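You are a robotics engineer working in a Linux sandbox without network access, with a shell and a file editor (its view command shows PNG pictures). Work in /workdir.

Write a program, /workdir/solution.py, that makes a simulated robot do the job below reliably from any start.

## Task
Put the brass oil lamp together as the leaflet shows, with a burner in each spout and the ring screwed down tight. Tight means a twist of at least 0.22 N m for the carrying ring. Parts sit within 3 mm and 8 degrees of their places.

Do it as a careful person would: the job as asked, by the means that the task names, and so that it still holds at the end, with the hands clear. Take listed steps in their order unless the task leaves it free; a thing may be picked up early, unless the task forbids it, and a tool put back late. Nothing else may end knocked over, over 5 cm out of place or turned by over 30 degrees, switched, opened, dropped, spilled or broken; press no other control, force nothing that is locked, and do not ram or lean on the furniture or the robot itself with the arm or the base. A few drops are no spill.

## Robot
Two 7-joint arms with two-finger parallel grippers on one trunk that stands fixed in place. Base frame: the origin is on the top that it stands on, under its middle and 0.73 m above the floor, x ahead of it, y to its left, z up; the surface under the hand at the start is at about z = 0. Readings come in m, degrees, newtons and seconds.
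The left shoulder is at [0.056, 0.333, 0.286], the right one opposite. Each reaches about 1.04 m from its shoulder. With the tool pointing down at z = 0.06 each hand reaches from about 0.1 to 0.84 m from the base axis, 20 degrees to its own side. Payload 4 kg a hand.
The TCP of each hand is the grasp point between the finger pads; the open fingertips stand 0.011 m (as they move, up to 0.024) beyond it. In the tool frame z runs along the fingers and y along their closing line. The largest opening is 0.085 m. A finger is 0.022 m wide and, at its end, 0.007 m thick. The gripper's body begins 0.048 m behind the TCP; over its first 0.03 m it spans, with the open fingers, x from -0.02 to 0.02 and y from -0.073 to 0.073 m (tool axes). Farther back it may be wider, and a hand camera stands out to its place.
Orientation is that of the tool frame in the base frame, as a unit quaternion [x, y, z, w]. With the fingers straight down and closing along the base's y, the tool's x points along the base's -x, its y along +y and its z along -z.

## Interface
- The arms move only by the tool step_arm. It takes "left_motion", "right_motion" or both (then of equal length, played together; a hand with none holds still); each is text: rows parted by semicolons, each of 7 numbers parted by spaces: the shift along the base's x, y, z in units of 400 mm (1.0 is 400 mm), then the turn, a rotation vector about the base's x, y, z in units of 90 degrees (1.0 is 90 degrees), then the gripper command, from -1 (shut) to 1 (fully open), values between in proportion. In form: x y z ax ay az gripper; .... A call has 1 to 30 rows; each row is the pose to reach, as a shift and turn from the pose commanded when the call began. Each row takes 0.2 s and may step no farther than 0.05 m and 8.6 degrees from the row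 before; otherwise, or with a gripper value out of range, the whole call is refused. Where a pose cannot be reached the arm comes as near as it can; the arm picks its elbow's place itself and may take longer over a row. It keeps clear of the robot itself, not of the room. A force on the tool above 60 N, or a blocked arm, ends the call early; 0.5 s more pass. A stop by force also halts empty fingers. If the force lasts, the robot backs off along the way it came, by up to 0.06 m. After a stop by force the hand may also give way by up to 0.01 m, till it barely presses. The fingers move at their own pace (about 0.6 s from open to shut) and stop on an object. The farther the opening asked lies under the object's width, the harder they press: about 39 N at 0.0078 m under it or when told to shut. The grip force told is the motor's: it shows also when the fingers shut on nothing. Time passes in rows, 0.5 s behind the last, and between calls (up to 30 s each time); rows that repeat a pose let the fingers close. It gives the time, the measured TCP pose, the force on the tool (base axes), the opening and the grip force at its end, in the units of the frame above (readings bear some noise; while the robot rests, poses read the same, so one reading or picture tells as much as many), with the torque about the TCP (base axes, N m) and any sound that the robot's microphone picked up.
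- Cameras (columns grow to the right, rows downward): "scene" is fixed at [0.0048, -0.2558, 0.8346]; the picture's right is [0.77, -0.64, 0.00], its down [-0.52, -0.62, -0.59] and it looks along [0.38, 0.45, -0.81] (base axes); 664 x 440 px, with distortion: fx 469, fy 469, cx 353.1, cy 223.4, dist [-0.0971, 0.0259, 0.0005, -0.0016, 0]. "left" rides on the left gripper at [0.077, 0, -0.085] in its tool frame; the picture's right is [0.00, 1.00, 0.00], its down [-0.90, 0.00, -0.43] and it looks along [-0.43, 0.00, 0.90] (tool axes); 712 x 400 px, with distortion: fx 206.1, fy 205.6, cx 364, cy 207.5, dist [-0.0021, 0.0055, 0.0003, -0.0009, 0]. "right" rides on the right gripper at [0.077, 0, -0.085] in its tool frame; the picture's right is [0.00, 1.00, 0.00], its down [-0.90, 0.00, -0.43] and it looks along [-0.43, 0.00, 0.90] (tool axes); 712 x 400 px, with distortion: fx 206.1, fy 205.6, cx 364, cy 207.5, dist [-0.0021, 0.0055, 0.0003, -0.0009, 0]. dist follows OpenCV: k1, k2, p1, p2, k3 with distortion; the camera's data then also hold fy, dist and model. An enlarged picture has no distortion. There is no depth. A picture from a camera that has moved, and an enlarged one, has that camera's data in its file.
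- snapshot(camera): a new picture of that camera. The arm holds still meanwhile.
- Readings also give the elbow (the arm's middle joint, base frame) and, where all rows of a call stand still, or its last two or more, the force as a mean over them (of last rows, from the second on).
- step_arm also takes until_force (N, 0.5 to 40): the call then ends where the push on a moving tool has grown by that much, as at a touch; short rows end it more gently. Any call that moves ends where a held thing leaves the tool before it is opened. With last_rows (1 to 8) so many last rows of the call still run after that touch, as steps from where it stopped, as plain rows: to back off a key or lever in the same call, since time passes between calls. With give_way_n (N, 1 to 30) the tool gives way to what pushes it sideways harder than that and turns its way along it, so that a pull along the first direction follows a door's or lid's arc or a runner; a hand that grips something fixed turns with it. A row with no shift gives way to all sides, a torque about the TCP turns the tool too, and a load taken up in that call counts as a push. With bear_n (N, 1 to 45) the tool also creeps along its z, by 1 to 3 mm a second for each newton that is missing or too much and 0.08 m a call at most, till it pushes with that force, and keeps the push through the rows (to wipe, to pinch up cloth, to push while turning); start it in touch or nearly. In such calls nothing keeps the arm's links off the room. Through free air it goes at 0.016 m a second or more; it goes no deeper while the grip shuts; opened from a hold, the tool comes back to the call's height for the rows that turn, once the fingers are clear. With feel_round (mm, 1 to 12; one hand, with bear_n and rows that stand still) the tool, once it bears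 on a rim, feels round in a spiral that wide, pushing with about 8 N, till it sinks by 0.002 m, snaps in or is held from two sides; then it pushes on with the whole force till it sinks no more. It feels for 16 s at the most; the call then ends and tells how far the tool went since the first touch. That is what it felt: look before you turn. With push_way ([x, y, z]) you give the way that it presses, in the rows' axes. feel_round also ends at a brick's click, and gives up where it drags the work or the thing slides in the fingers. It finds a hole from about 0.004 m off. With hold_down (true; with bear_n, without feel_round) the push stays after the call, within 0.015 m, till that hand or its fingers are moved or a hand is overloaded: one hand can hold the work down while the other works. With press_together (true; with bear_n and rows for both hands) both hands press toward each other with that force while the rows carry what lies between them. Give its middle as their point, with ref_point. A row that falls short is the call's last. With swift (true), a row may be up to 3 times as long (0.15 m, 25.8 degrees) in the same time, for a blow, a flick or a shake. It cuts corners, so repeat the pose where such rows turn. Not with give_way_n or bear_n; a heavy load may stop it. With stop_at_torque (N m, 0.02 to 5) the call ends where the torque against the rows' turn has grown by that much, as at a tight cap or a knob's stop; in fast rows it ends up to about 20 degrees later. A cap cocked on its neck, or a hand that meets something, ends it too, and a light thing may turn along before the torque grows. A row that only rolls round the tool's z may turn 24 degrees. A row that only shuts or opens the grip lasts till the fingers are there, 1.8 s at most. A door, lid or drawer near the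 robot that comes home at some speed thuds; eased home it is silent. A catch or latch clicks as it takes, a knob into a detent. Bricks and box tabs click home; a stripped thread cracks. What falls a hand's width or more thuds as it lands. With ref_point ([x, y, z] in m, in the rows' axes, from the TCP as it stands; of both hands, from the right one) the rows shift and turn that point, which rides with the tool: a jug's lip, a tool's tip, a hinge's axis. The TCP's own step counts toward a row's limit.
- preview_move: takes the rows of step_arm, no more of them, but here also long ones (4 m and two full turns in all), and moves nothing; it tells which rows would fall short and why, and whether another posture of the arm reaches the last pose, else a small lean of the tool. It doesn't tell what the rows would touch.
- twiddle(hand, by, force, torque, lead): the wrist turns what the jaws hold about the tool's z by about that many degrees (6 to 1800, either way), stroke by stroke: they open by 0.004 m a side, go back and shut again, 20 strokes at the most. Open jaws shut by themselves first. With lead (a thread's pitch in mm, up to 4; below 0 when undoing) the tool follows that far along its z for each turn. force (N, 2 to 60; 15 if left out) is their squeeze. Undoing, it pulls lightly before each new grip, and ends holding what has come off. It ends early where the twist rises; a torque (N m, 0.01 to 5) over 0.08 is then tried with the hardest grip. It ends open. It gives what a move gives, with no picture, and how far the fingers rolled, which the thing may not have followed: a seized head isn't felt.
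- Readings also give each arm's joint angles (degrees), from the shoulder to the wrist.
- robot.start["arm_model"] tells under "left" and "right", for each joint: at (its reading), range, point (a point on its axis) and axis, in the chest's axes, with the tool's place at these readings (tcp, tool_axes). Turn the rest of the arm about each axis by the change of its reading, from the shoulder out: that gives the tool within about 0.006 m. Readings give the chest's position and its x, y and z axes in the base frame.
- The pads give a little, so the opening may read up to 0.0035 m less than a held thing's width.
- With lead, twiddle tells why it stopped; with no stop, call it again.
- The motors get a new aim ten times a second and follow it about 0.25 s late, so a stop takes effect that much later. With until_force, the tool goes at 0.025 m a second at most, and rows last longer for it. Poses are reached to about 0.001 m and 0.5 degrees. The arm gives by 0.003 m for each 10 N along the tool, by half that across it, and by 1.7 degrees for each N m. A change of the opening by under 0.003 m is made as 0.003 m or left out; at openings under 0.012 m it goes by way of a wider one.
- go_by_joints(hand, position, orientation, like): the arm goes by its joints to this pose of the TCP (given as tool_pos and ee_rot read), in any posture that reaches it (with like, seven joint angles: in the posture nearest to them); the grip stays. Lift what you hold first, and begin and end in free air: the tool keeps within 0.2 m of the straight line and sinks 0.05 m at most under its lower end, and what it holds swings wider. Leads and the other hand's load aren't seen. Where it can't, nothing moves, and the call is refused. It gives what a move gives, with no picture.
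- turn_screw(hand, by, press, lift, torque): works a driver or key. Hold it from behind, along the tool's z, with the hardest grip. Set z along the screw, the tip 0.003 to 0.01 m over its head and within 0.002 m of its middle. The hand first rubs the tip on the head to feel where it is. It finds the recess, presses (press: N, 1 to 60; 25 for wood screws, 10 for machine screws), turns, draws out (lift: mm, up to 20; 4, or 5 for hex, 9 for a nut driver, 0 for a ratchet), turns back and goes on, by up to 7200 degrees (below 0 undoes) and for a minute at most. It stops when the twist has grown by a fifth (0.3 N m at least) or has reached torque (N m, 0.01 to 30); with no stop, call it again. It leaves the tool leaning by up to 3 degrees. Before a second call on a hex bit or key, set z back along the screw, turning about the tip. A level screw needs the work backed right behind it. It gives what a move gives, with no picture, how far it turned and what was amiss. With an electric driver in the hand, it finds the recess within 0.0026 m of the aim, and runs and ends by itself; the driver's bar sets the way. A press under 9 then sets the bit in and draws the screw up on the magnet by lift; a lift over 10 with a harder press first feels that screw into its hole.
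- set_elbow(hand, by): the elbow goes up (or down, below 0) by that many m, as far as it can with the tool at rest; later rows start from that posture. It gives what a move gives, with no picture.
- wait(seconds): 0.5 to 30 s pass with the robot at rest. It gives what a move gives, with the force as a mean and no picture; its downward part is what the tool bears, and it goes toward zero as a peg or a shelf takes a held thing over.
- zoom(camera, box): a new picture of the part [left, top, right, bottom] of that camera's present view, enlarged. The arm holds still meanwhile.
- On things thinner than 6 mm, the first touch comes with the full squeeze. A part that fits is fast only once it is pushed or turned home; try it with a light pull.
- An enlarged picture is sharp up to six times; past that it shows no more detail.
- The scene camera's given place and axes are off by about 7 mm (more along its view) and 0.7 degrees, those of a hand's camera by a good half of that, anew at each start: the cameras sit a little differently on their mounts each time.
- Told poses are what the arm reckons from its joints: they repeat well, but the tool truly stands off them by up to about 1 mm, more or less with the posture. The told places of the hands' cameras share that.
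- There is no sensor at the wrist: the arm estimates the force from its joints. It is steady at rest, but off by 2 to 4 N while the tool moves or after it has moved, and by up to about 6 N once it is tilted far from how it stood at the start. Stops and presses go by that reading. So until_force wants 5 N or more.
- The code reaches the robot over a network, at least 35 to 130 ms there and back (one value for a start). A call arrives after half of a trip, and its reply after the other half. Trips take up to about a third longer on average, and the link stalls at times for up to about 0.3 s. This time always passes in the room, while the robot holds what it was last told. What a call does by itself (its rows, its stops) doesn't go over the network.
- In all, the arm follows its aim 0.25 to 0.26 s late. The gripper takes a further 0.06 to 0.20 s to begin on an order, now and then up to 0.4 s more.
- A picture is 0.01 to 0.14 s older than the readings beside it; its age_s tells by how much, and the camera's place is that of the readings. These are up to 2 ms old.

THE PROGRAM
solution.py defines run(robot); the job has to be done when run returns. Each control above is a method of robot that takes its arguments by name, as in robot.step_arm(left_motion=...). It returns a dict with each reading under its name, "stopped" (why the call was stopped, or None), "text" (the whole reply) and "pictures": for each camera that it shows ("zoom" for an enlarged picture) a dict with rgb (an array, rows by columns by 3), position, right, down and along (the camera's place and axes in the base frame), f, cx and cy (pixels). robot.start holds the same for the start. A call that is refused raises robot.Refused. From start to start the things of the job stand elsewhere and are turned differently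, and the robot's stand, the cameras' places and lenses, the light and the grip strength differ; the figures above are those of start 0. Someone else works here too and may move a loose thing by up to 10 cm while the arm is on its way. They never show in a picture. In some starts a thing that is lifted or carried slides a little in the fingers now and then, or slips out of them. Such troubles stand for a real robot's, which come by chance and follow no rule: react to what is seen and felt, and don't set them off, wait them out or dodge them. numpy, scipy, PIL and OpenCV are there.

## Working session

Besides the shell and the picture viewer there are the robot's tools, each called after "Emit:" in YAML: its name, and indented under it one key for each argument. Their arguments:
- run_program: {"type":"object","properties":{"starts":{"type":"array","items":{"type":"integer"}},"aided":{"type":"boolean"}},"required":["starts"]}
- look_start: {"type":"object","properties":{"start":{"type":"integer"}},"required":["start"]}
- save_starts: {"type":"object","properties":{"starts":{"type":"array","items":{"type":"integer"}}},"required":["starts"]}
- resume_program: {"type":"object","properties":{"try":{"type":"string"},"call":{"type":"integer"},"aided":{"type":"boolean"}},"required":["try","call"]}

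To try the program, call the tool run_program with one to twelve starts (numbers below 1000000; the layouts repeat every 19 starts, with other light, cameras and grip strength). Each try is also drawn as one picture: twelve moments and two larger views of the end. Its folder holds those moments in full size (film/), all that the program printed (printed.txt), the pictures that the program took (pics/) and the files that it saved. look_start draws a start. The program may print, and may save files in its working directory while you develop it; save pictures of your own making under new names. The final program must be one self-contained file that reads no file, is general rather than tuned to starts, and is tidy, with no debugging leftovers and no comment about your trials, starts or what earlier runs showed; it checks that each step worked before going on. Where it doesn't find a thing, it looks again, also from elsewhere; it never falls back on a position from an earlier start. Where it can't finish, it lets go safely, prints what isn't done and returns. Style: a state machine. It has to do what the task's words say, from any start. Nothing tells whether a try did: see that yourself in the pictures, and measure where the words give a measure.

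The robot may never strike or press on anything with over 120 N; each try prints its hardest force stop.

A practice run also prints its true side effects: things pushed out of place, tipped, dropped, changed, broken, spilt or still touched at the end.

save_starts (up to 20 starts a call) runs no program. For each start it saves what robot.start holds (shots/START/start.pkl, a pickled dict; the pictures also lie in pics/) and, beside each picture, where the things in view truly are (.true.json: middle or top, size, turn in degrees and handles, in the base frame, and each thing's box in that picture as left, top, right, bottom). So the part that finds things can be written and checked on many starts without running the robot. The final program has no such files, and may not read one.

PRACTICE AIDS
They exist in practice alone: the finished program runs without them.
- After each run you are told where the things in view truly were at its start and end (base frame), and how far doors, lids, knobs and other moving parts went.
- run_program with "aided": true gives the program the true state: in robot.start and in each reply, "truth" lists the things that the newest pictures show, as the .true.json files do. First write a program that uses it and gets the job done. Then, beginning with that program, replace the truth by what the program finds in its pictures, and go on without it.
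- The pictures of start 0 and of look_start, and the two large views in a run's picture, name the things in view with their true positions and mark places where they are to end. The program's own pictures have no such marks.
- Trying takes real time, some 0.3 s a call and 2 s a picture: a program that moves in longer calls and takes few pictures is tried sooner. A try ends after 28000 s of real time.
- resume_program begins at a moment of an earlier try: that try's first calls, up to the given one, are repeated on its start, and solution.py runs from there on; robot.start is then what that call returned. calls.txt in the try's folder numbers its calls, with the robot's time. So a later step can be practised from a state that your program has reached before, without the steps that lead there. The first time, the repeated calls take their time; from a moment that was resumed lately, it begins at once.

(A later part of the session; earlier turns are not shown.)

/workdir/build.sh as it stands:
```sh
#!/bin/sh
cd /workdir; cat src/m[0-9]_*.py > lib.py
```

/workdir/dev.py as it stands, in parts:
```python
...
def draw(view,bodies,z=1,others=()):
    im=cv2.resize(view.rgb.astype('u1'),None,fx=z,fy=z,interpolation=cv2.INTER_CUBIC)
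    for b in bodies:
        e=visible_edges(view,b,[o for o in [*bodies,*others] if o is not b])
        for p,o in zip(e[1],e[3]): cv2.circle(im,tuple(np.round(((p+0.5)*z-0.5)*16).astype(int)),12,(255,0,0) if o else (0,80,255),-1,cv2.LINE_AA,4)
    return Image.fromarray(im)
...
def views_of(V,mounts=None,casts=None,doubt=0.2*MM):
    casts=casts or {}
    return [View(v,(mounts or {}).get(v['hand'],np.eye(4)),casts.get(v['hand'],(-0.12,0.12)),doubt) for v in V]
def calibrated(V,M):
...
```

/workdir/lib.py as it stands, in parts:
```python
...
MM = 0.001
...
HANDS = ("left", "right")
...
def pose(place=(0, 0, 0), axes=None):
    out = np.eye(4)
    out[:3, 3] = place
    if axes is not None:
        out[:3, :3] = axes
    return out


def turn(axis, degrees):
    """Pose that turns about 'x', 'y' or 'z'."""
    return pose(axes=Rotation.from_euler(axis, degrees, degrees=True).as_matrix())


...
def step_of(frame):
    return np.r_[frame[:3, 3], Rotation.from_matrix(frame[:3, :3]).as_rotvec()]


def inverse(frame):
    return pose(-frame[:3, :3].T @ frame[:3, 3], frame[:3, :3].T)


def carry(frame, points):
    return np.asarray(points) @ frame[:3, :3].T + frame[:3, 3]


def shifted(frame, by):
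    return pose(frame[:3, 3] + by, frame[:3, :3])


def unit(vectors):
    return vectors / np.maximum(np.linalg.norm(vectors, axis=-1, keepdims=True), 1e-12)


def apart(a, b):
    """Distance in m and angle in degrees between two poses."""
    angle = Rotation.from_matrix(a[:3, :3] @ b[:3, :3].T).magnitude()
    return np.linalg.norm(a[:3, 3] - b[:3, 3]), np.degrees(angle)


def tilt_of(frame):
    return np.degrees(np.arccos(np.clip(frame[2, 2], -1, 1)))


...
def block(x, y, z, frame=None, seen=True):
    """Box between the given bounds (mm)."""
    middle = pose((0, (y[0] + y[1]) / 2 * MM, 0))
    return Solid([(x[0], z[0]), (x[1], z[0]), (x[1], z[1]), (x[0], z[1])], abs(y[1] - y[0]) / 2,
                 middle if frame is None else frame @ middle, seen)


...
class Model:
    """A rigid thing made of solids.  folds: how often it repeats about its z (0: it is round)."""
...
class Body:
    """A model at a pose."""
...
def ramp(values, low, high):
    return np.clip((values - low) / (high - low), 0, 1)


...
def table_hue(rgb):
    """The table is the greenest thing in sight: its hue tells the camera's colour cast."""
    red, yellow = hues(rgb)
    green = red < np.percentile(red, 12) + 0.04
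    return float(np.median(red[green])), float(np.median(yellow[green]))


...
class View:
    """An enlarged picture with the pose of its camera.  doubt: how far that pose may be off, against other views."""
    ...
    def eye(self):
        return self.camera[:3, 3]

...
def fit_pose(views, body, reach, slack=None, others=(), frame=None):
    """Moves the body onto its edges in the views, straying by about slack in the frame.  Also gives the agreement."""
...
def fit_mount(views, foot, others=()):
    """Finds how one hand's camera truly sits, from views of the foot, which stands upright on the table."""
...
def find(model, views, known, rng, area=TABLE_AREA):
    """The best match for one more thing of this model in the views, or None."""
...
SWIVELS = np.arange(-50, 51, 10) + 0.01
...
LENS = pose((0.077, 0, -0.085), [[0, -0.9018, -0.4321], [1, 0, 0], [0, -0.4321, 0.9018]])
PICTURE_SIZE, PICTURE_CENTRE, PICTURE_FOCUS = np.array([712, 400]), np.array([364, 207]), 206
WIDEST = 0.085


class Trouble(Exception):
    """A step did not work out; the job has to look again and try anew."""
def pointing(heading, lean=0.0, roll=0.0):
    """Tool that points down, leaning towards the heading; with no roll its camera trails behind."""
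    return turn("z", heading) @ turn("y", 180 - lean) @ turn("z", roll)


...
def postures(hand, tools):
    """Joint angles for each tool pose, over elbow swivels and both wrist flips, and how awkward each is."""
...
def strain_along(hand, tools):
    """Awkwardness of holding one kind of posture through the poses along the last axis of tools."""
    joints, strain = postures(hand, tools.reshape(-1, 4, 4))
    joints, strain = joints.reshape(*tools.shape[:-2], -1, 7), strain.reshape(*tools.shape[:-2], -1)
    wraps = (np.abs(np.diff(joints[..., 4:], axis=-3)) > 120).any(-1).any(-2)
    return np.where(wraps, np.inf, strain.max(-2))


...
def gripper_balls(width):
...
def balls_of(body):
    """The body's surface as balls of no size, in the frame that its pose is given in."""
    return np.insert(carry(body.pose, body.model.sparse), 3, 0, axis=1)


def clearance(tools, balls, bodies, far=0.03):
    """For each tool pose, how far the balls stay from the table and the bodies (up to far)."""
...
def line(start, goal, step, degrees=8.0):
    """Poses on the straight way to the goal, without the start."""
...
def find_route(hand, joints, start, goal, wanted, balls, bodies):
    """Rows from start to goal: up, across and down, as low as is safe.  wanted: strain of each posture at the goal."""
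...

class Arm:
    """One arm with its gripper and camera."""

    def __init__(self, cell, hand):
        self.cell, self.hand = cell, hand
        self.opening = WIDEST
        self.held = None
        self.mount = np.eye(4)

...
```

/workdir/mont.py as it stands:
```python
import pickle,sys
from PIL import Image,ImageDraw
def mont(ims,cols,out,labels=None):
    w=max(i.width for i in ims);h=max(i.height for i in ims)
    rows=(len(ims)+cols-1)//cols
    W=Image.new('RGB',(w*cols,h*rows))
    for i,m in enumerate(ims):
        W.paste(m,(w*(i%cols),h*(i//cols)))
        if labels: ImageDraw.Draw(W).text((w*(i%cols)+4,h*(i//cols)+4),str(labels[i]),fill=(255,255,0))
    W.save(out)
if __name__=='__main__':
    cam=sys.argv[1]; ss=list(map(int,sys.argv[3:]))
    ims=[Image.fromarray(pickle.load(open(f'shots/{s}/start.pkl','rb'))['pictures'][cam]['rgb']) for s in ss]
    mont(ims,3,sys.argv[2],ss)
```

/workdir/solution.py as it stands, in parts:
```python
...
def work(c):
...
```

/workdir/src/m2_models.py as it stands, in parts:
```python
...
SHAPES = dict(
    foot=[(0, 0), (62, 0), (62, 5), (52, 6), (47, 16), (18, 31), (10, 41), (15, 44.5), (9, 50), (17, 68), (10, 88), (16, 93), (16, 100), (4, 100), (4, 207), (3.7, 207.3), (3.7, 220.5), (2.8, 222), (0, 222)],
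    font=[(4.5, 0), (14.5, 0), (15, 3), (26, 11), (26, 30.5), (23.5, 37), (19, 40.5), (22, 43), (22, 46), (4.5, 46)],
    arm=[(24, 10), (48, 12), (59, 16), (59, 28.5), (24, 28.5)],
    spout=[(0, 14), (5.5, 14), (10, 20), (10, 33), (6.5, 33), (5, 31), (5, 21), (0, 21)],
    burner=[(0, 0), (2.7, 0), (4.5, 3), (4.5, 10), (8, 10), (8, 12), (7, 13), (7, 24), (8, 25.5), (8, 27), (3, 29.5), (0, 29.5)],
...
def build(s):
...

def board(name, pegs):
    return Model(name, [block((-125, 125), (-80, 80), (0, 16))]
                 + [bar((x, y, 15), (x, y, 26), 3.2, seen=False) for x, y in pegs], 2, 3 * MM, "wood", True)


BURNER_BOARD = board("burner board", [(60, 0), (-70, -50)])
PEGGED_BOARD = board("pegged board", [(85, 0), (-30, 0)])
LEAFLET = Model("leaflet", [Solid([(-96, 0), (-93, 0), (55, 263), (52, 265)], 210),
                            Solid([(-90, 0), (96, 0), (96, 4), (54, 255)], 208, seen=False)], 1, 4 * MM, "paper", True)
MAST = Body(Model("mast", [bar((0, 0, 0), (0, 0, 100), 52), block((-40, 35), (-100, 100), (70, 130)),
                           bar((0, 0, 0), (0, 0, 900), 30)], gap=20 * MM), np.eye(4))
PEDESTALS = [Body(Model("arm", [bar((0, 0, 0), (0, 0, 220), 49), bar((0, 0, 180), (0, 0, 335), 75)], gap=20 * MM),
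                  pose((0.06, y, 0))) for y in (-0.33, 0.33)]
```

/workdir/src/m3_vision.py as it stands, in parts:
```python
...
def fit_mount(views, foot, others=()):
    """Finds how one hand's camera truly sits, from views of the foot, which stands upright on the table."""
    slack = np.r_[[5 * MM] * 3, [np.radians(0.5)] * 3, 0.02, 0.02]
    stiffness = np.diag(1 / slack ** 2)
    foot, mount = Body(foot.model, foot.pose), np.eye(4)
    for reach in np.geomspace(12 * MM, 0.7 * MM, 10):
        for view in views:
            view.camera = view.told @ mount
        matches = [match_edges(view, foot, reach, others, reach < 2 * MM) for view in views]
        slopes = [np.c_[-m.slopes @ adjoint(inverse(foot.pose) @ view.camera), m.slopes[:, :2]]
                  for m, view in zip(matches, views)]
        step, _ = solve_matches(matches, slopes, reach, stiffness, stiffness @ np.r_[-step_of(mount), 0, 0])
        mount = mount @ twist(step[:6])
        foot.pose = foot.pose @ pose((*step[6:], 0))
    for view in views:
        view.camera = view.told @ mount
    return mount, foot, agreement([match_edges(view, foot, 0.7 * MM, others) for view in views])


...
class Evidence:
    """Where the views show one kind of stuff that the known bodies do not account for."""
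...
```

View /tmp/a.png

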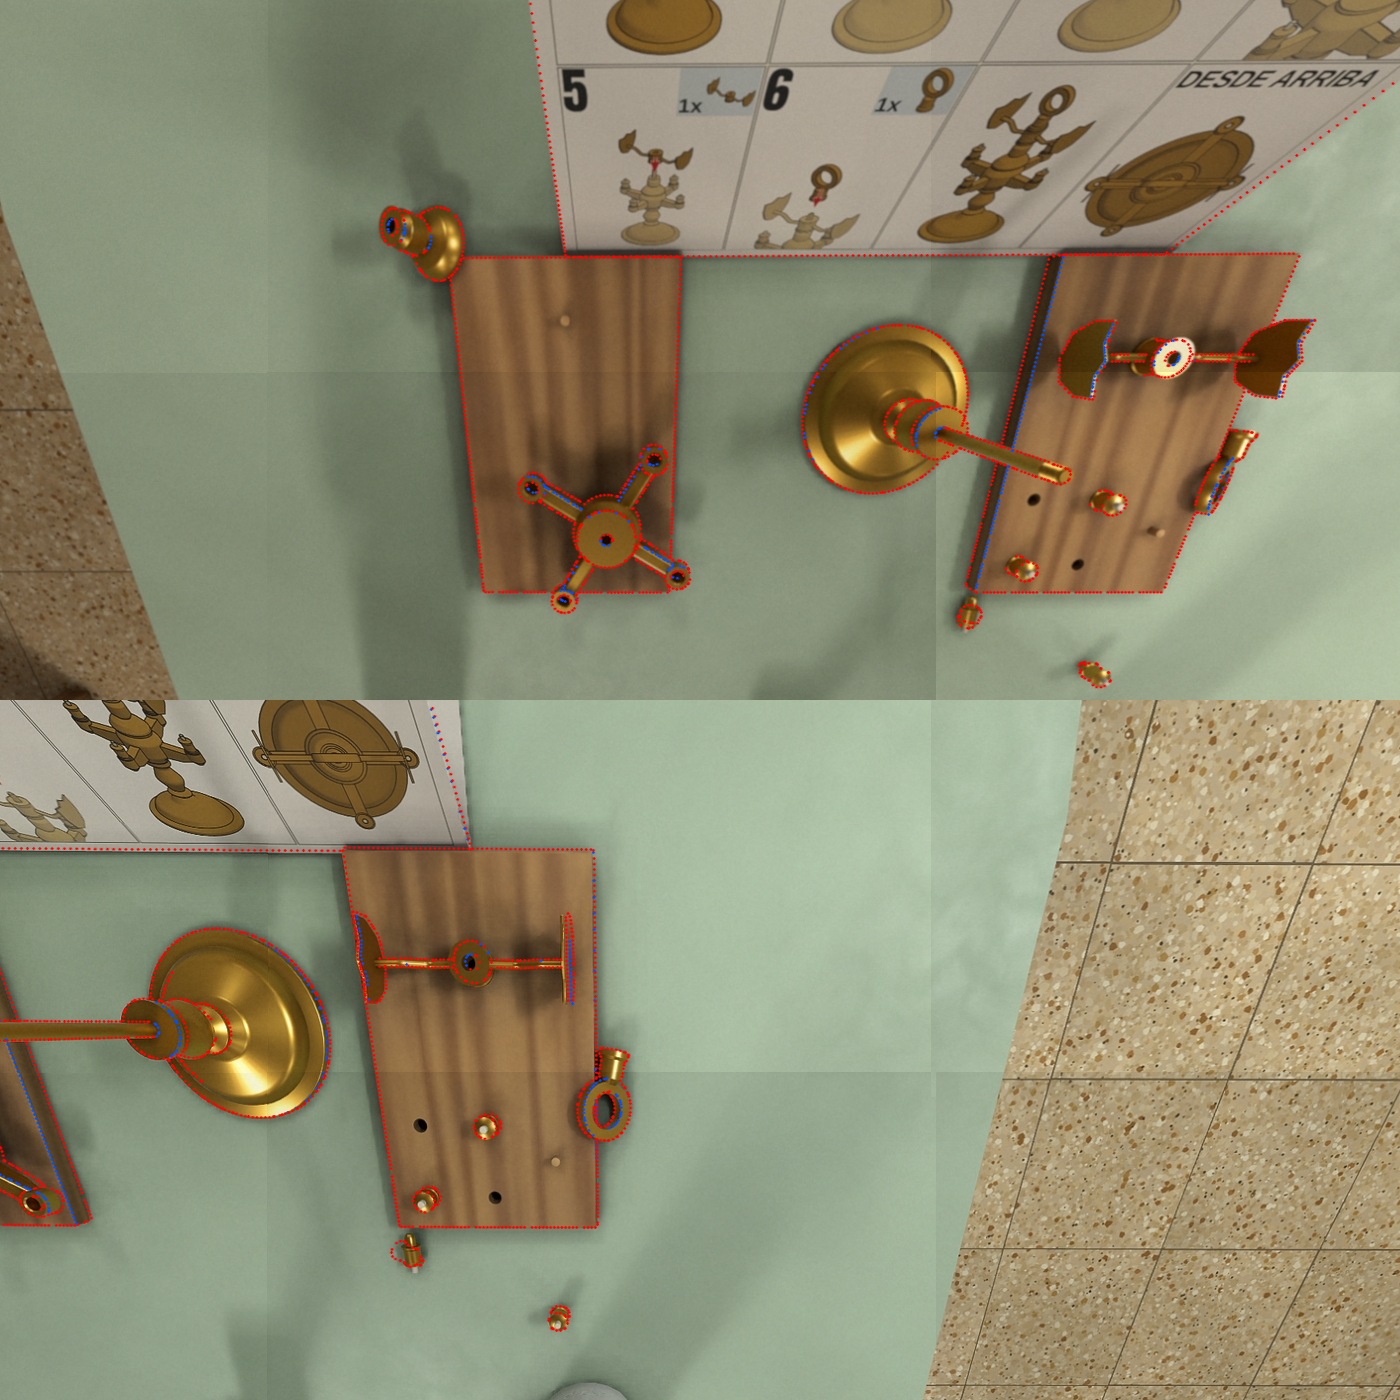

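```bash
cd /workdir
python3 - <<'E'
s=open('src/m4_arms.py').read()
a=s.index("class Arm:")
s=s[:a]+'''class Hand:
    """The gripper and what it holds, as they block the view of the hand's own camera."""

    def __init__(self, tool, width):
        balls = gripper_balls(width)
        balls = balls[balls[:, 2] > -0.07]
        self.middles, self.radii = carry(tool, balls[:, :3]), balls[:, 3] + 1.3 * MM

    def hides(self, points, eye):
        sight, middles = points - eye, self.middles - eye
        length = np.linalg.norm(sight, axis=1, keepdims=True)
        along = sight / length @ middles.T
        return ((np.square(middles).sum(1) - along ** 2 < self.radii ** 2) & (along < length + self.radii)).any(1)


class Arm:
    """One arm with its gripper and camera."""

    def __init__(self, cell, hand):
        self.cell, self.hand = cell, hand
        self.side = 1 if hand == "left" else -1
        self.opening = WIDEST
        self.held = None
        self.mount, self.cast, self.calibrated = np.eye(4), None, False

    def reading(self, name):
        return np.array(self.cell.readings[f"{self.hand}_{name}"])

    @property
    def tool(self):
        return pose(self.reading("tool_pos"), Rotation.from_quat(self.reading("ee_rot")).as_matrix())

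    @property
    def load(self):
        """The held part where it is now."""
        return Body(self.held.model, self.tool @ self.held.pose)

    def balls(self):
        own = gripper_balls(self.reading("width"))
        return own if self.held is None else np.concatenate([own, balls_of(self.held)])

    def follow(self, tools, **guards):
        """Plays the poses as rows; tells why they ended early, if they did."""
        grip = 2 * self.opening / WIDEST - 1
        for first in range(0, len(tools), 30):
            start, part = self.tool, tools[first:first + 30]
            rows = [[*(tool - start)[:3, 3] / 0.4,
                     *Rotation.from_matrix(tool[:3, :3] @ start[:3, :3].T).as_rotvec(degrees=True) / 90, grip]
                    for tool in part]
            text = "; ".join(" ".join(f"{value:.5f}" for value in row) for row in rows)
            stopped = self.cell.call("step_arm", **{f"{self.hand}_motion": text}, **guards)["stopped"]
            if stopped or not self.is_at(part[-1]):
                return stopped or FELL_SHORT
        return None

    def is_at(self, goal):
        length, angle = apart(self.tool, goal)
        return length < 4 * MM and angle < 2.5

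    def slide(self, goal, step=0.02, **guards):
        return self.follow(line(self.tool, goal, step), **guards)

    def set_opening(self, opening):
        self.opening = float(np.clip(opening, 0, WIDEST))
        self.follow([self.tool] * 2)

    def rise(self, level=HIGH):
        if self.tool[2, 3] < level - 0.01:
            self.slide(pose((*self.tool[:2, 3], level), self.tool[:3, :3]), 0.045)

    def jump(self, goal):
        """Goes by the joints, high above everything, into the easiest posture for the goal."""
        joints, strain = postures(self.hand, goal[None])
        try:
            self.cell.call("go_by_joints", hand=self.hand, position=goal[:3, 3].tolist(), like=joints[0, strain.argmin()].tolist(),
                           orientation=Rotation.from_matrix(goal[:3, :3]).as_quat().tolist())
        except self.cell.robot.Refused as refusal:
            log("jump refused", refusal)

    def unwind(self):
        """Brings a twisted shoulder back to its usual posture."""
        self.rise()
        if self.tool[2, 3] > HIGH - 0.03:
            self.jump(shifted(pointing(180), (*np.clip(self.tool[:2, 3], (0.38, -0.6), (0.5, 0.6)), HIGH)))

    def travel(self, goal, wanted=None):
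        """Goes to the goal by a free route.  wanted: the strain of each posture there."""
        wanted = strain_along(self.hand, goal[None]) if wanted is None else wanted
        for again in (False, True):
            if again or (self.held is None and np.abs(self.reading("joint angles")[[0, 2]]).max() > 125):
                self.unwind()
            route = find_route(self.hand, self.reading("joint angles"), self.tool, goal, wanted, self.balls(),
                               self.cell.obstacles())
            if route is None:
                raise Trouble(f"no free route for the {self.hand} arm")
            stopped = self.follow(route[0])
            log("travel", self.hand, len(route[0]), np.round(route[1]), self.reading("joint angles"), stopped)
            if stopped != FELL_SHORT:
                break
        if stopped:
            raise Trouble(f"the {self.hand} arm did not arrive: {stopped}")

    def travel_to_any(self, goals, costs=0.0, suits=lambda goal: True):
        """Goes to the easiest of these poses that is free and suits."""
        goals, tool = np.array(goals), self.tool
        costs = costs + strain_along(self.hand, goals[:, None]).min(1) + np.linalg.norm(goals - tool, axis=(1, 2))
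        balls, obstacles = self.balls(), self.cell.obstacles()
        for k in np.argsort(costs)[:np.isfinite(costs).sum()]:
            if clearance(goals[k][None], balls, obstacles)[0] > 0.02 and suits(goals[k]):
                return self.travel(goals[k])
        raise Trouble(f"no free pose for the {self.hand} arm")

    def _zoom(self, box):
        return self.cell.call("zoom", camera=self.hand, box=[int(side) for side in box])["pictures"]["zoom"]

    def _view(self, picture, doubt):
        record(self, picture)
        self.cast = self.cast or table_hue(picture["rgb"])
        view = View(picture, self.mount, self.cast, doubt)
        view.blockers = [Hand(self.tool, self.reading("width"))]
        return view

    def look(self, point, radius, doubt=0.2 * MM):
        """Enlarged picture of what lies within the radius of the point."""
        local = carry(inverse(self.tool @ LENS @ self.mount), point)
        depth = max(local[2], 0.02)
        half = np.clip(PICTURE_FOCUS * radius * np.linalg.norm(local) / depth ** 2, 30, 198) * np.array([1.78, 1])
        middle = np.clip(PICTURE_CENTRE + PICTURE_FOCUS * local[:2] / depth, half, PICTURE_SIZE - half)
        return self._view(self._zoom([*middle - half, *middle + half]), doubt)

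    def panorama(self):
        """What the camera sees ahead of the fingers, enlarged nearly three times."""
        tiles = [self._zoom((left, top, left + 242, top + 136)) for left in (125, 361) for top in (0, 130)]
        whole = dict(tiles[0], rgb=np.zeros((776, 1400, 3), np.uint8))
        for tile in tiles:
            ratio = whole["f"] / tile["f"]
            warp = np.array([[ratio, 0, whole["cx"] - ratio * tile["cx"]], [0, ratio, whole["cy"] - ratio * tile["cy"]]])
            cv2.warpAffine(tile["rgb"], warp, (1400, 776), whole["rgb"], cv2.INTER_LINEAR, cv2.BORDER_TRANSPARENT)
        return self._view(whole, 1.2 * MM)

    def look_anew(self, body, earlier=(), distance=None):
        """Close view of the body, from another direction than the earlier views."""
        distance = distance or 0.16 + 1.3 * body.model.radius
        sights = unit(np.array([(side, -0.3, 1) for side in (-0.42, 0, 0.42)]))
        goals = np.array([pose(body.middle) @ pointing(heading, lean, roll) @ pose(-carry(LENS, sight * distance))
                          for heading in range(0, 360, 30) for lean, roll in ((0, 0), (25, 0), (25, 180)) for sight in sights])
        ways = unit((goals @ LENS)[:, :3, 3] - body.middle)
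        costs = sum(4 * ramp(ways @ unit(view.eye - body.middle), 0.75, 0.97) for view in earlier)
        others, points = self.cell.obstacles(body), carry(body.pose, body.model.sparse[::8])

        def clear(goal):
            return np.any([other.hides(points, (goal @ LENS)[:3, 3]) for other in others], axis=0).mean() < 0.3

        self.travel_to_any(goals, costs, clear)
        return self.look(body.middle, body.model.radius + 0.012, 0.4 * MM)
'''
s=s.replace("WIDEST = 0.085\n","WIDEST = 0.085\nHIGH = 0.42\nFELL_SHORT = \"out of reach\"\n")
open('src/m4_arms.py','w').write(s)
s=open('src/m2_models.py').read()
s=s.replace('''def board(name''','''M = build(SHAPES)
FOOT, FONT, BURNER, DOME, SHADE, RING = M.values()


def board(name''')
open('src/m2_models.py','w').write(s)
E
cat > src/m5_cell.py <<'E'


# ---------------------------------------------------------------- the work place

KIT = [FONT, SHADE, DOME, RING] + [BURNER] * 4


class Cell:
    """The robot, and all that is known to stand on the table."""

    def __init__(self, robot):
        self.robot, self.readings = robot, dict(robot.start)
        self.arms = {hand: Arm(self, hand) for hand in HANDS}
        self.active = None
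        self.rng = np.random.default_rng(0)
        self.furniture = []
        self.foot = None
        self.mounted = []
        self.loose = []

    def call(self, name, **arguments):
        self.readings.update(getattr(self.robot, name)(**arguments))
        return self.readings

    def lamp(self):
        return [self.foot, *self.mounted] if self.foot else []

    def obstacles(self, *without):
        bodies = [MAST, *PEDESTALS, *(self.furniture or [ANYTHING]), *self.lamp(), *self.loose]
        return [body for body in bodies if body not in without]

    def park(self, arm):
        arm.travel(shifted(pointing(180 + 45 * arm.side), (0.3, 0.62 * arm.side, 0.38)))

    def park_both(self):
        for arm in self.arms.values():
            arm.rise(0.38)
        for arm in sorted(self.arms.values(), key=lambda arm: -abs(arm.tool[1, 3])):
            self.park(arm)
        self.active = None

    def use(self, hand):
        """One arm works at a time; the other waits beside the table."""
        arm = self.arms[hand]
        if self.active not in (None, arm):
            self.park(self.active)
        self.active = arm
        return arm

    def panorama_from(self, arm, x, y):
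        arm.travel(shifted(pointing(180), (x, y, HIGH)))
        return arm.panorama()

    def calibrate(self, arm):
        """Rolls the hand above the foot, which tells how its camera sits."""
        views, spot = [], self.foot.pose[:3, 3]
        rolls = [shifted(pointing(heading), spot + (0, 0, 0.305)) for heading in range(0, 360, 10)]
        joints = postures(arm.hand, np.array(rolls))[0][:, len(SWIVELS) // 2, 6]
        for angle in (-115, 0, 115):
            arm.travel(rolls[np.abs(joints - angle).argmin()])
            views += [arm.look(spot + (0, 0, 0.03), 0.08), arm.look(spot + (0, 0, 0.19), 0.045)]
        mount, foot, agrees = fit_mount(views, self.foot)
        log("calibrate", arm.hand, fmt(mount), foot.pose[:2, 3], agrees)
        if agrees < 0.75:
            raise Trouble("the foot is not where it was")
        arm.mount, arm.calibrated, self.foot = mount, True, foot

    def find_furniture(self, views):
        found = []
        for model in (LEAFLET, BURNER_BOARD, PEGGED_BOARD):
            body = find(model, views, found + (self.lamp() if model is LEAFLET else []), self.rng)
            if body is None:
                raise Trouble(f"the {model.name} is not to be seen")
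            found.append(body)
        facing = [board.pose @ turn("z", 0 if board.pose[:3, 0] @ found[0].pose[:3, 0] > 0 else 180) for board in found[1:]]
        facing.sort(key=lambda frame: frame[:3, 3] @ found[0].pose[:3, 1])
        self.furniture = [found[0], Body(BURNER_BOARD, facing[0]), Body(PEGGED_BOARD, facing[1])]
E
python3 - <<'E'
s=open('/workdir/src/m2_models.py').read()
s+='''ANYTHING = Body(Model("anything", [block((100, 800), (-600, 600), (0, 270))], gap=50 * MM), np.eye(4))
'''
open('/workdir/src/m2_models.py','w').write(s)
E
cat > src/m9_dev.py <<'E'


import pickle, sys, time, traceback
np.set_printoptions(precision=2, suppress=True, linewidth=200)
PICS, TAG, CELL, T0 = [], [""], [], time.time()
def log(*a): print("%6.1f %4d" % (CELL[0].readings["time_s"] if CELL else 0, time.time() - T0), *a, flush=True)
def fmt(T):
    s = step_of(T); return "%s mm %s deg" % (s[:3] * 1e3, np.degrees(s[3:]))
def record(arm, picture):
    PICS.append(dict(picture, hand=arm.hand, tool=arm.tool, width=float(arm.reading("width")), truth=arm.cell.readings.get("truth"),
                     name=TAG[0], mount=arm.mount, cast=arm.cast, time=arm.cell.readings["time_s"],
                     bodies=[(b.model.name, b.pose.copy()) for b in arm.cell.obstacles()] + ([(arm.held.model.name, arm.load.pose)] if arm.held else [])))
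def developed(work):
    def run(robot):
        sys.stdout = open("log.txt", "w", buffering=1)
        try: work(robot)
        except Exception: traceback.print_exc(file=sys.stdout); print("CRASH", file=sys.__stdout__)
        finally:
            for p in PICS: p["rgb"] = cv2.imencode(".jpg", p["rgb"], [cv2.IMWRITE_JPEG_QUALITY, 97, cv2.IMWRITE_JPEG_SAMPLING_FACTOR, cv2.IMWRITE_JPEG_SAMPLING_FACTOR_444])[1]
            pickle.dump(PICS, open("views.pkl", "wb"))
    return run
E
cat > src/e8.py <<'E'

@developed
def run(robot):
    c=Cell(robot);CELL.append(c);c.park_both();V=[]
    for h in HANDS:
        a=c.use(h);TAG[0]='pano'
        vs=[c.panorama_from(a,x,a.side*y) for x,y in((0.33,0.33),(0.39,0.11))];V+=vs
        c.foot=c.foot or find(FOOT,vs,[],c.rng);TAG[0]='cal';c.calibrate(a)
        for v in vs: v.camera=v.told@a.mount
    c.find_furniture(V)
    for m in KIT:
        b=find(m,V,[c.furniture[0],c.foot]+c.loose,c.rng);log(m.name,b and (b.middle*1e3,tilt_of(b.pose)))
        if b:c.loose.append(b)
    for k,b in sorted(enumerate(c.loose+[c.foot]),key=lambda kb:kb[1].middle[1]):
        if b.model is BURNER and k>5: continue
        a=c.use('left' if b.middle[1]>0.05 else 'right');vs=[];TAG[0]='%d %s'%(k,b.model.name)
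        try:
          for i in range(6):
            vs.append(a.look_anew(b,vs))
            if i==1 and b.model is not FOOT:
                n=find(b.model,vs,c.obstacles(b,*c.furniture[1:],MAST,*PEDESTALS),c.rng,b.middle[:2]+[[-.05],[.05]])
                if n: b.pose=n.pose
            if i:
                f,g=fit_pose(vs,b,3*MM,others=c.obstacles(b));b.pose=f.pose;log(b.model.name,f.middle*1e3,tilt_of(f.pose),g)
        except Trouble as t: log(t)
E
sed -i 's|^def load(run): .*|def load(run):\n    V=pickle.load(open(f"runs/{run}/views.pkl","rb"))\n    for v in V:\n        if v["rgb"].ndim<3: v["rgb"]=cv2.imdecode(v["rgb"],1)\n    return V|; /^def fmt/,+1d' dev.py
./build.sh; cat lib.py src/e8.py > solution.py; python3 -c "import solution,dev"; df -h . | tail -1
```

```text
/dev/vda        252G  1.9G   80G   3% /
```

Emit:
run_program:
  starts: [3,4,16,12]
  aided: true

```text
start 3: the program ran to its end; ended at 232 s after 134 calls; force stops 0; side effects: none; picture: runs/016_start3/film.png
truly, at the start (base frame, m): lamp foot middle [0.337, 0.121, 0.111], turned -79.0 degrees; lamp font middle [0.249, 0.415, 0.025], turned -160.0 degrees; wick burner middle [0.335, -0.001, 0.008], turned -178.0 degrees; wick burner middle [0.171, -0.128, 0.017], turned -118.0 degrees; wick burner middle [0.213, 0.008, 0.008], turned 11.0 degrees; wick burner middle [0.29, -0.11, 0.023], turned -90.0 degrees; font dome middle [0.453, 0.447, 0.016], turned -154.0 degrees; shade holder middle [0.372, -0.147, 0.04], turned 59.0 degrees; carrying ring middle [0.283, -0.203, 0.017], turned -168.0 degrees; pegged board middle [0.335, 0.31, 0.013], turned -90.0 degrees; lamp leaflet middle [0.556, 0.1, 0.133], turned -90.0 degrees; burner board middle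 [0.335, -0.11, 0.013], turned -90.0 degrees
truly, at the end (base frame, m): lamp foot middle [0.337, 0.121, 0.111], turned -79.0 degrees; lamp font middle [0.249, 0.415, 0.025], turned -160.0 degrees; wick burner middle [0.335, -0.001, 0.008], turned -178.0 degrees; wick burner middle [0.171, -0.128, 0.017], turned -118.0 degrees; wick burner middle [0.213, 0.008, 0.008], turned 11.0 degrees; wick burner middle [0.29, -0.11, 0.023], turned -90.0 degrees; font dome middle [0.453, 0.447, 0.016], turned -154.0 degrees; shade holder middle [0.372, -0.147, 0.04], turned 59.0 degrees; carrying ring middle [0.283, -0.203, 0.017], turned -168.0 degrees; pegged board middle [0.335, 0.31, 0.013], turned -90.0 degrees

start 4: the program ran to its end; ended at 216 s after 125 calls; force stops 0; side effects: none; picture: runs/016_start4/film.png
truly, at the start (base frame, m): lamp foot middle [0.312, 0.102, 0.111], turned -128.0 degrees; lamp font middle [0.25, 0.383, 0.039], turned 117.0 degrees; wick burner middle [0.204, -0.022, 0.017], turned 11.0 degrees; wick burner middle [0.106, -0.075, 0.017], turned 173.0 degrees; wick burner middle [0.29, -0.058, 0.023], turned -90.0 degrees; wick burner middle [0.319, -0.256, 0.017], turned -53.0 degrees; font dome middle [0.42, 0.31, 0.036], turned -90.0 degrees; shade holder middle [0.417, -0.231, 0.021], turned -6.0 degrees; carrying ring middle [0.285, -0.178, 0.024], turned 151.0 degrees; lamp leaflet middle [0.556, 0.1, 0.133], turned -90.0 degrees; pegged board middle [0.335, 0.31, 0.013], turned -90.0 degrees; burner board middle [0.335, -0.11, 0.013], turned -90.0 degrees
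truly, at the end (base frame, m): lamp foot middle [0.312, 0.102, 0.111], turned -128.0 degrees; lamp font middle [0.25, 0.383, 0.039], turned 117.0 degrees; wick burner middle [0.204, -0.022, 0.017], turned 11.0 degrees; wick burner middle [0.106, -0.075, 0.017], turned 173.0 degrees; wick burner middle [0.29, -0.058, 0.023], turned -90.0 degrees; wick burner middle [0.319, -0.256, 0.017], turned -53.0 degrees; font dome middle [0.42, 0.31, 0.036], turned -90.0 degrees; shade holder middle [0.417, -0.231, 0.021], turned -6.0 degrees; carrying ring middle [0.285, -0.178, 0.024], turned 151.0 degrees; pegged board middle [0.335, 0.31, 0.013], turned -90.0 degrees; lamp leaflet middle [0.556, 0.1, 0.133], turned -90.0 degrees

start 16: the program ran to its end; ended at 230 s after 129 calls; force stops 0; side effects: none; picture: runs/016_start16/film.png
truly, at the start (base frame, m): lamp foot middle [0.329, -0.112, 0.111], turned 14.0 degrees; lamp font middle [0.241, 0.092, 0.039], turned -139.0 degrees; wick burner middle [0.33, -0.22, 0.017], turned 129.0 degrees; wick burner middle [0.152, -0.261, 0.017], turned -28.0 degrees; wick burner middle [0.29, -0.258, 0.023], turned -90.0 degrees; wick burner middle [0.287, -0.469, 0.017], turned 66.0 degrees; font dome middle [0.4, 0.141, 0.036], turned 52.0 degrees; shade holder middle [0.371, -0.329, 0.04], turned 51.0 degrees; carrying ring middle [0.265, -0.36, 0.047], turned 0.0 degrees; lamp leaflet middle [0.556, -0.1, 0.133], turned -90.0 degrees; burner board middle [0.335, -0.31, 0.013], turned -90.0 degrees; pegged board middle [0.335, 0.11, 0.013], turned -90.0 degrees
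truly, at the end (base frame, m): lamp foot middle [0.329, -0.112, 0.111], turned 14.0 degrees; lamp font middle [0.241, 0.092, 0.039], turned -139.0 degrees; wick burner middle [0.33, -0.22, 0.017], turned 129.0 degrees; wick burner middle [0.152, -0.261, 0.017], turned -28.0 degrees; wick burner middle [0.29, -0.258, 0.023], turned -90.0 degrees; wick burner middle [0.287, -0.469, 0.017], turned 66.0 degrees; font dome middle [0.4, 0.141, 0.036], turned 52.0 degrees; shade holder middle [0.371, -0.329, 0.04], turned 51.0 degrees; carrying ring middle [0.265, -0.36, 0.047], turned 0.0 degrees; pegged board middle [0.335, 0.11, 0.013], turned -90.0 degrees; lamp leaflet middle [0.556, -0.1, 0.133], turned -90.0 degrees
truly, parts that move: spinner crank turns from 0 (shut) to 360 (open) degrees: -0 at the start, -0 to -0 on the way, -0 at the end

start 12: the program ran to its end; ended at 60 s after 45 calls; force stops 0; side effects: none; picture: runs/016_start12/film.png
truly, at the start (base frame, m): lamp foot middle [0.397, 0.125, 0.111], turned 12.0 degrees; lamp font middle [0.337, 0.358, 0.039], turned 108.0 degrees; wick burner middle [0.293, 0.002, 0.008], turned 12.0 degrees; wick burner middle [0.205, -0.174, 0.017], turned 19.0 degrees; wick burner middle [0.34, -0.058, 0.023], turned -90.0 degrees; wick burner middle [0.34, -0.11, 0.023], turned -90.0 degrees; font dome middle [0.47, 0.31, 0.036], turned -90.0 degrees; shade holder middle [0.419, -0.212, 0.029], turned -28.0 degrees; carrying ring middle [0.305, -0.248, 0.008], turned -40.0 degrees; pegged board middle [0.385, 0.31, 0.013], turned -90.0 degrees; lamp leaflet middle [0.606, 0.1, 0.133], turned -90.0 degrees; burner board middle [0.385, -0.11, 0.013], turned -90.0 degrees
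truly, at the end (base frame, m): lamp foot middle [0.397, 0.125, 0.111], turned 12.0 degrees; lamp font middle [0.337, 0.358, 0.039], turned 108.0 degrees; wick burner middle [0.293, 0.002, 0.008], turned 12.0 degrees; wick burner middle [0.205, -0.174, 0.017], turned 19.0 degrees; wick burner middle [0.34, -0.058, 0.023], turned -90.0 degrees; wick burner middle [0.34, -0.11, 0.023], turned -90.0 degrees; font dome middle [0.47, 0.31, 0.036], turned -90.0 degrees; shade holder middle [0.419, -0.212, 0.029], turned -28.0 degrees; carrying ring middle [0.305, -0.248, 0.008], turned -40.0 degrees; lamp leaflet middle [0.606, 0.1, 0.133], turned -90.0 degrees; pegged board middle [0.385, 0.31, 0.013], turned -90.0 degrees; burner board middle [0.385, -0.11, 0.013], turned -90.0 degrees
CRASH
```

```bash
cd /workdir; for r in runs/016*; do echo $r; grep -v "travel.*None" $r/log.txt | awk '{k=$3} k!=p{if(l)print l; print} {l=(k==p)?$0:""; p=k} END{print l}' | cut -c1-170; done
```

```text
runs/016_start12
  36.6   29 calibrate left [-6.77 -0.99  0.05] mm [-0.39  0.19  0.37] deg [0.4  0.13] 0.8242760809202697
  59.6   51 calibrate right [-1.61  3.16 -6.4 ] mm [-0.07  0.36  0.04] deg [0.4  0.13] 0.8660049627791563
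Traceback (most recent call last):
  File "solution.py", line 1062, in run
    try: work(robot)
         ~~~~^^^^^^^
  File "solution.py", line 1077, in run
    c.find_furniture(V)
    ~~~~~~~~~~~~~~~~^^^
  File "solution.py", line 1042, in find_furniture
    raise Trouble(f"the {model.name} is not to be seen")
<run_path>.Trouble: the leaflet is not to be seen

runs/016_start16
  30.1   24 calibrate left [-6.9   0.71  5.12] mm [0.34 0.57 0.32] deg [ 0.33 -0.11] 0.8300627943485086
  54.1   46 calibrate right [ 4.09  2.62 -5.9 ] mm [ 0.07 -0.29  0.11] deg [ 0.33 -0.11] 0.7657512116316639
  54.1   58 font (array([242.72,  92.83,  42.38]), np.float64(0.21978754432975506))
  54.1   61 shade holder (array([ 372.68, -331.51,   39.84]), np.float64(0.7768348590268287))
  54.1   64 dome (array([402.85, 140.49,  43.16]), np.float64(0.08336809645263824))
  54.1   65 ring (array([ 268.16, -359.24,   54.56]), np.float64(0.14969140183568658))
  54.1   67 burner (array([ 333.11, -219.92,   22.71]), np.float64(2.214911855560932))
  54.1   72 burner (array([ 290.68, -468.06,   20.49]), np.float64(21.711861883670927))
  75.9   84 ring [ 266.5  -360.39   50.1 ] 1.1644743274538347 0.7448979591836735
  88.5   94 ring [ 266.96 -360.12   51.29] 0.12715961540399556 0.6251920122887865
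  92.2   98 shade holder [ 372.84 -329.37   42.09] 0.3586243998934926 0.7752293577981652
 103.7  109 shade holder [ 372.23 -328.97   41.8 ] 0.47533353739316775 0.770508826583593
 110.5  114 burner [ 154.34 -261.25   18.31] 0.21098913364838673 0.8741258741258742
 180.7  162 burner [ 331.19 -219.14   19.37] 0.21382561666087171 0.8426573426573427
 185.5  165 foot [ 330.3  -111.59  114.09] 0.26042314997737187 0.9539748953974896
 198.6  177 foot [ 330.98 -111.37  113.76] 0.28409780592940065 0.9521963824289406
 209.8  187 font [242.74  92.77  42.22] 0.3446892029822493 0.7055150884495317
 216.7  193 font [242.96  92.16  41.8 ] 1.343695996621026 0.657563025210084
 216.7  193 no free route for the left arm
 220.9  198 dome [402.01 137.97  42.9 ] 1.385995182481174 0.6691449814126395
 230.1  207 dome [402.28 140.92  39.99] 3.9469702948402956 0.4810554803788904
runs/016_start3
  32.8   26 calibrate left [ 1.42 -2.48 -0.24] mm [0.15 0.2  0.17] deg [0.34 0.12] 0.8866639967961554
  56.5   47 calibrate right [-3.93 -1.91 -3.28] mm [-0.09  0.1  -0.17] deg [0.34 0.12] 0.8617788461538461
  56.5   60 font (array([247.31, 417.72,  24.03]), np.float64(7.745247522834462))
  56.5   64 shade holder (array([ 372.46, -147.41,   41.38]), np.float64(1.037198393900458))
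  56.5   66 dome (array([ 289.29, -199.6 ,   29.39]), np.float64(45.34458492715628))
  56.5   68 ring (array([451.17, 426.06,  34.99]), np.float64(170.4316451404734))
  56.5   70 burner (array([336.57,  -0.21,  12.44]), np.float64(167.12880826036286))
  56.5   73 burner (array([ 172.11, -127.42,   21.8 ]), np.float64(1.8717432351712529))
  78.7   85 dome [ 287.04 -199.34   27.9 ] 45.867040665398925 0.2986425339366516
 101.6  101 dome [ 285.61 -197.11   31.41] 30.446780296813408 0.28686720469552457
 105.3  106 shade holder [ 372.19 -146.44   40.11] 0.48983777934838285 0.7025316455696202
 116.3  115 shade holder [ 372.43 -146.65   39.37] 0.2036411175172693 0.7664543524416136
 120.7  120 burner [336.09  -2.39   7.28] 91.05891677456172 0.8278145695364238
 152.8  146 burner [212.27   7.21   7.28] 145.12520728393307 0.3286334056399132
 163.2  153 foot [338.67 121.34 111.61] 0.27029483159608464 0.9916317991631799
 188.6  172 foot [337.96 121.83 111.68] 0.22887464900718407 0.9734680985470625
 198.8  181 font [248.63 414.79  26.11] 7.168450928607654 0.676378772112383
 215.2  195 font [249.23 415.46  26.11] 7.606118324762043 0.636038612799428
 220.1  200 ring [451.97 427.37  33.08] 169.55012939266078 0.2285012285012285
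 231.6  209 ring [453.02 430.01  30.6 ] 166.07984787434862 0.3811239193083574
runs/016_start4
  31.8   26 calibrate left [-2.46 -1.08  5.38] mm [-0.47  0.48  0.01] deg [0.31 0.1 ] 0.8646851779429018
  54.1   47 calibrate right [ 0.29 -1.16 -3.74] mm [-0.3   0.18  0.22] deg [0.31 0.1 ] 0.85207336523126
  54.1   58 font (array([252.33, 382.83,  46.57]), np.float64(36.472719687850514))
  54.1   61 shade holder None
  54.1   63 dome (array([421.25, 307.67,  43.48]), np.float64(0.8731937488262913))
  54.1   65 ring (array([ 283.95, -177.45,   28.22]), np.float64(96.11612587610462))
  54.1   66 burner (array([ 421.44, -218.6 ,   25.98]), np.float64(9.812215260899679))
  87.7   92 burner [ 412.61 -216.46   14.75] 135.09085328992344 0.44216216216216214
  91.1   96 ring [ 285.97 -176.57   25.23] 96.1444469445136 0.5454545454545454
 105.0  107 ring [ 285.   -177.48   24.15] 97.6786919479581 0.6534296028880866
 108.2  110 burner [288.12 -59.1   26.05] 0.44954388737445944 0.9441624365482234
 108.2  111 no free pose for the right arm
 123.7  120 foot [312.34 102.03 113.67] 0.31759177360905544 0.9852941176470589
 135.8  131 foot [312.43 102.23 113.27] 0.34534492035447184 0.9669046073977936
 140.9  136 dome [418.85 313.04  40.18] 1.826750982446737 0.5572232645403377
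 152.1  146 dome [420.53 312.31  38.62] 2.1686646453242613 0.5315890236119974
 155.6  151 font [250.6  382.4   38.68] 168.46513552104182 0.4764930114358323
 170.7  163 font [250.49 381.84  39.61] 169.78564505894707 0.4559322033898305
 201.0  182 burner [213.99 439.31  41.12] 170.28768850590978 0.5179282868525896
 215.7  194 burner [214.55 440.23  42.36] 170.31024211305171 0.43902439024390244
```

```bash
cd /workdir; python3 - <<'E'
s=open('src/m3_vision.py').read()
s=s.replace("foot, mount = Body(foot.model, foot.pose), np.eye(4)","foot, mount = Body(foot.model, pose((*foot.pose[:2, 3], 0))), np.eye(4)")
open('src/m3_vision.py','w').write(s)
E
./build.sh; cat > /tmp/k.py <<'E'
from dev import *
import lib,time,sys
lib.DEBUG=True
V=load('016_start4');mounts,casts=calibrated(V,M);print(casts,[fmt(m) for m in mounts.values()])
vs=views_of([v for v in V if v['name']=='pano'],mounts,casts,1.2*MM);known=[];rng=np.random.default_rng(0)
for m in [FOOT,LEAFLET,FONT,SHADE]:
    t=time.time();b=find(m,vs,[k for k in known if k.model.stuff!='wood' or m.stuff=='wood'],rng);print(m.name,None if b is None else b.middle*1e3,'%.1fs'%(time.time()-t))
    if b: known.append(b)
mont([draw(v,known).resize((700,388)) for v in vs]+[Image.fromarray((m*255).astype('u1')).resize((700,388)) for m in Evidence(vs,'brass',known[:2]).sharp],2,'/tmp/a.png')
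E
python3 - < /tmp/k.py
```

```text
{'left': (-0.11295914649963379, 0.15074586868286133), 'right': (-0.1528172492980957, 0.13350343704223633)} ['[-1.34 -0.97  7.48] mm [-0.32  0.32 -0.02] deg', '[ 0.21 -1.83 -1.65] mm [-0.26  0.19  0.21] deg']
    foot [312.06 102.94 111.95] 0 0.95 0.91
foot [312.06 102.94 111.95] 0.9s
    leaflet [557.32  98.19 134.53] 0 0.89 0.52
    leaflet [557.34  98.19 134.55] 0 0.89 0.52
    leaflet [538.97  97.8  132.33] 0 0.20 0.51
    leaflet [584.2  109.54 132.64] 0 0.32 0.48
    leaflet [594.38 108.22 132.55] 0 0.27 0.48
    leaflet [611.9   99.18 132.38] 0 0.26 0.47
leaflet [557.34  98.19 134.55] 1.3s
    font [249.37 386.48  37.78] 1 0.85 0.66
    font [249.38 386.49  37.78] 1 0.85 0.66
    font [249.36 386.51  37.74] 1 0.85 0.66
    font [249.38 386.49  37.78] 1 0.85 0.66
    font [249.38 386.48  37.79] 1 0.85 0.66
    font [250.36 384.5   40.25] 171 0.52 0.64
font [249.36 386.51  37.74] 2.1s
    shade holder [422.49 309.38  60.67] 86 0.37 0.50
    shade holder [423.6  308.23  77.79] 88 0.35 0.48
    shade holder [423.11 308.47  77.56] 88 0.34 0.48
    shade holder [429.25 279.24  66.64] 117 0.25 0.50
    shade holder [422.67 309.42  72.18] 88 0.34 0.49
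    shade holder [420.21 284.78  59.61] 125 0.26 0.49
shade holder None 1.9s
```

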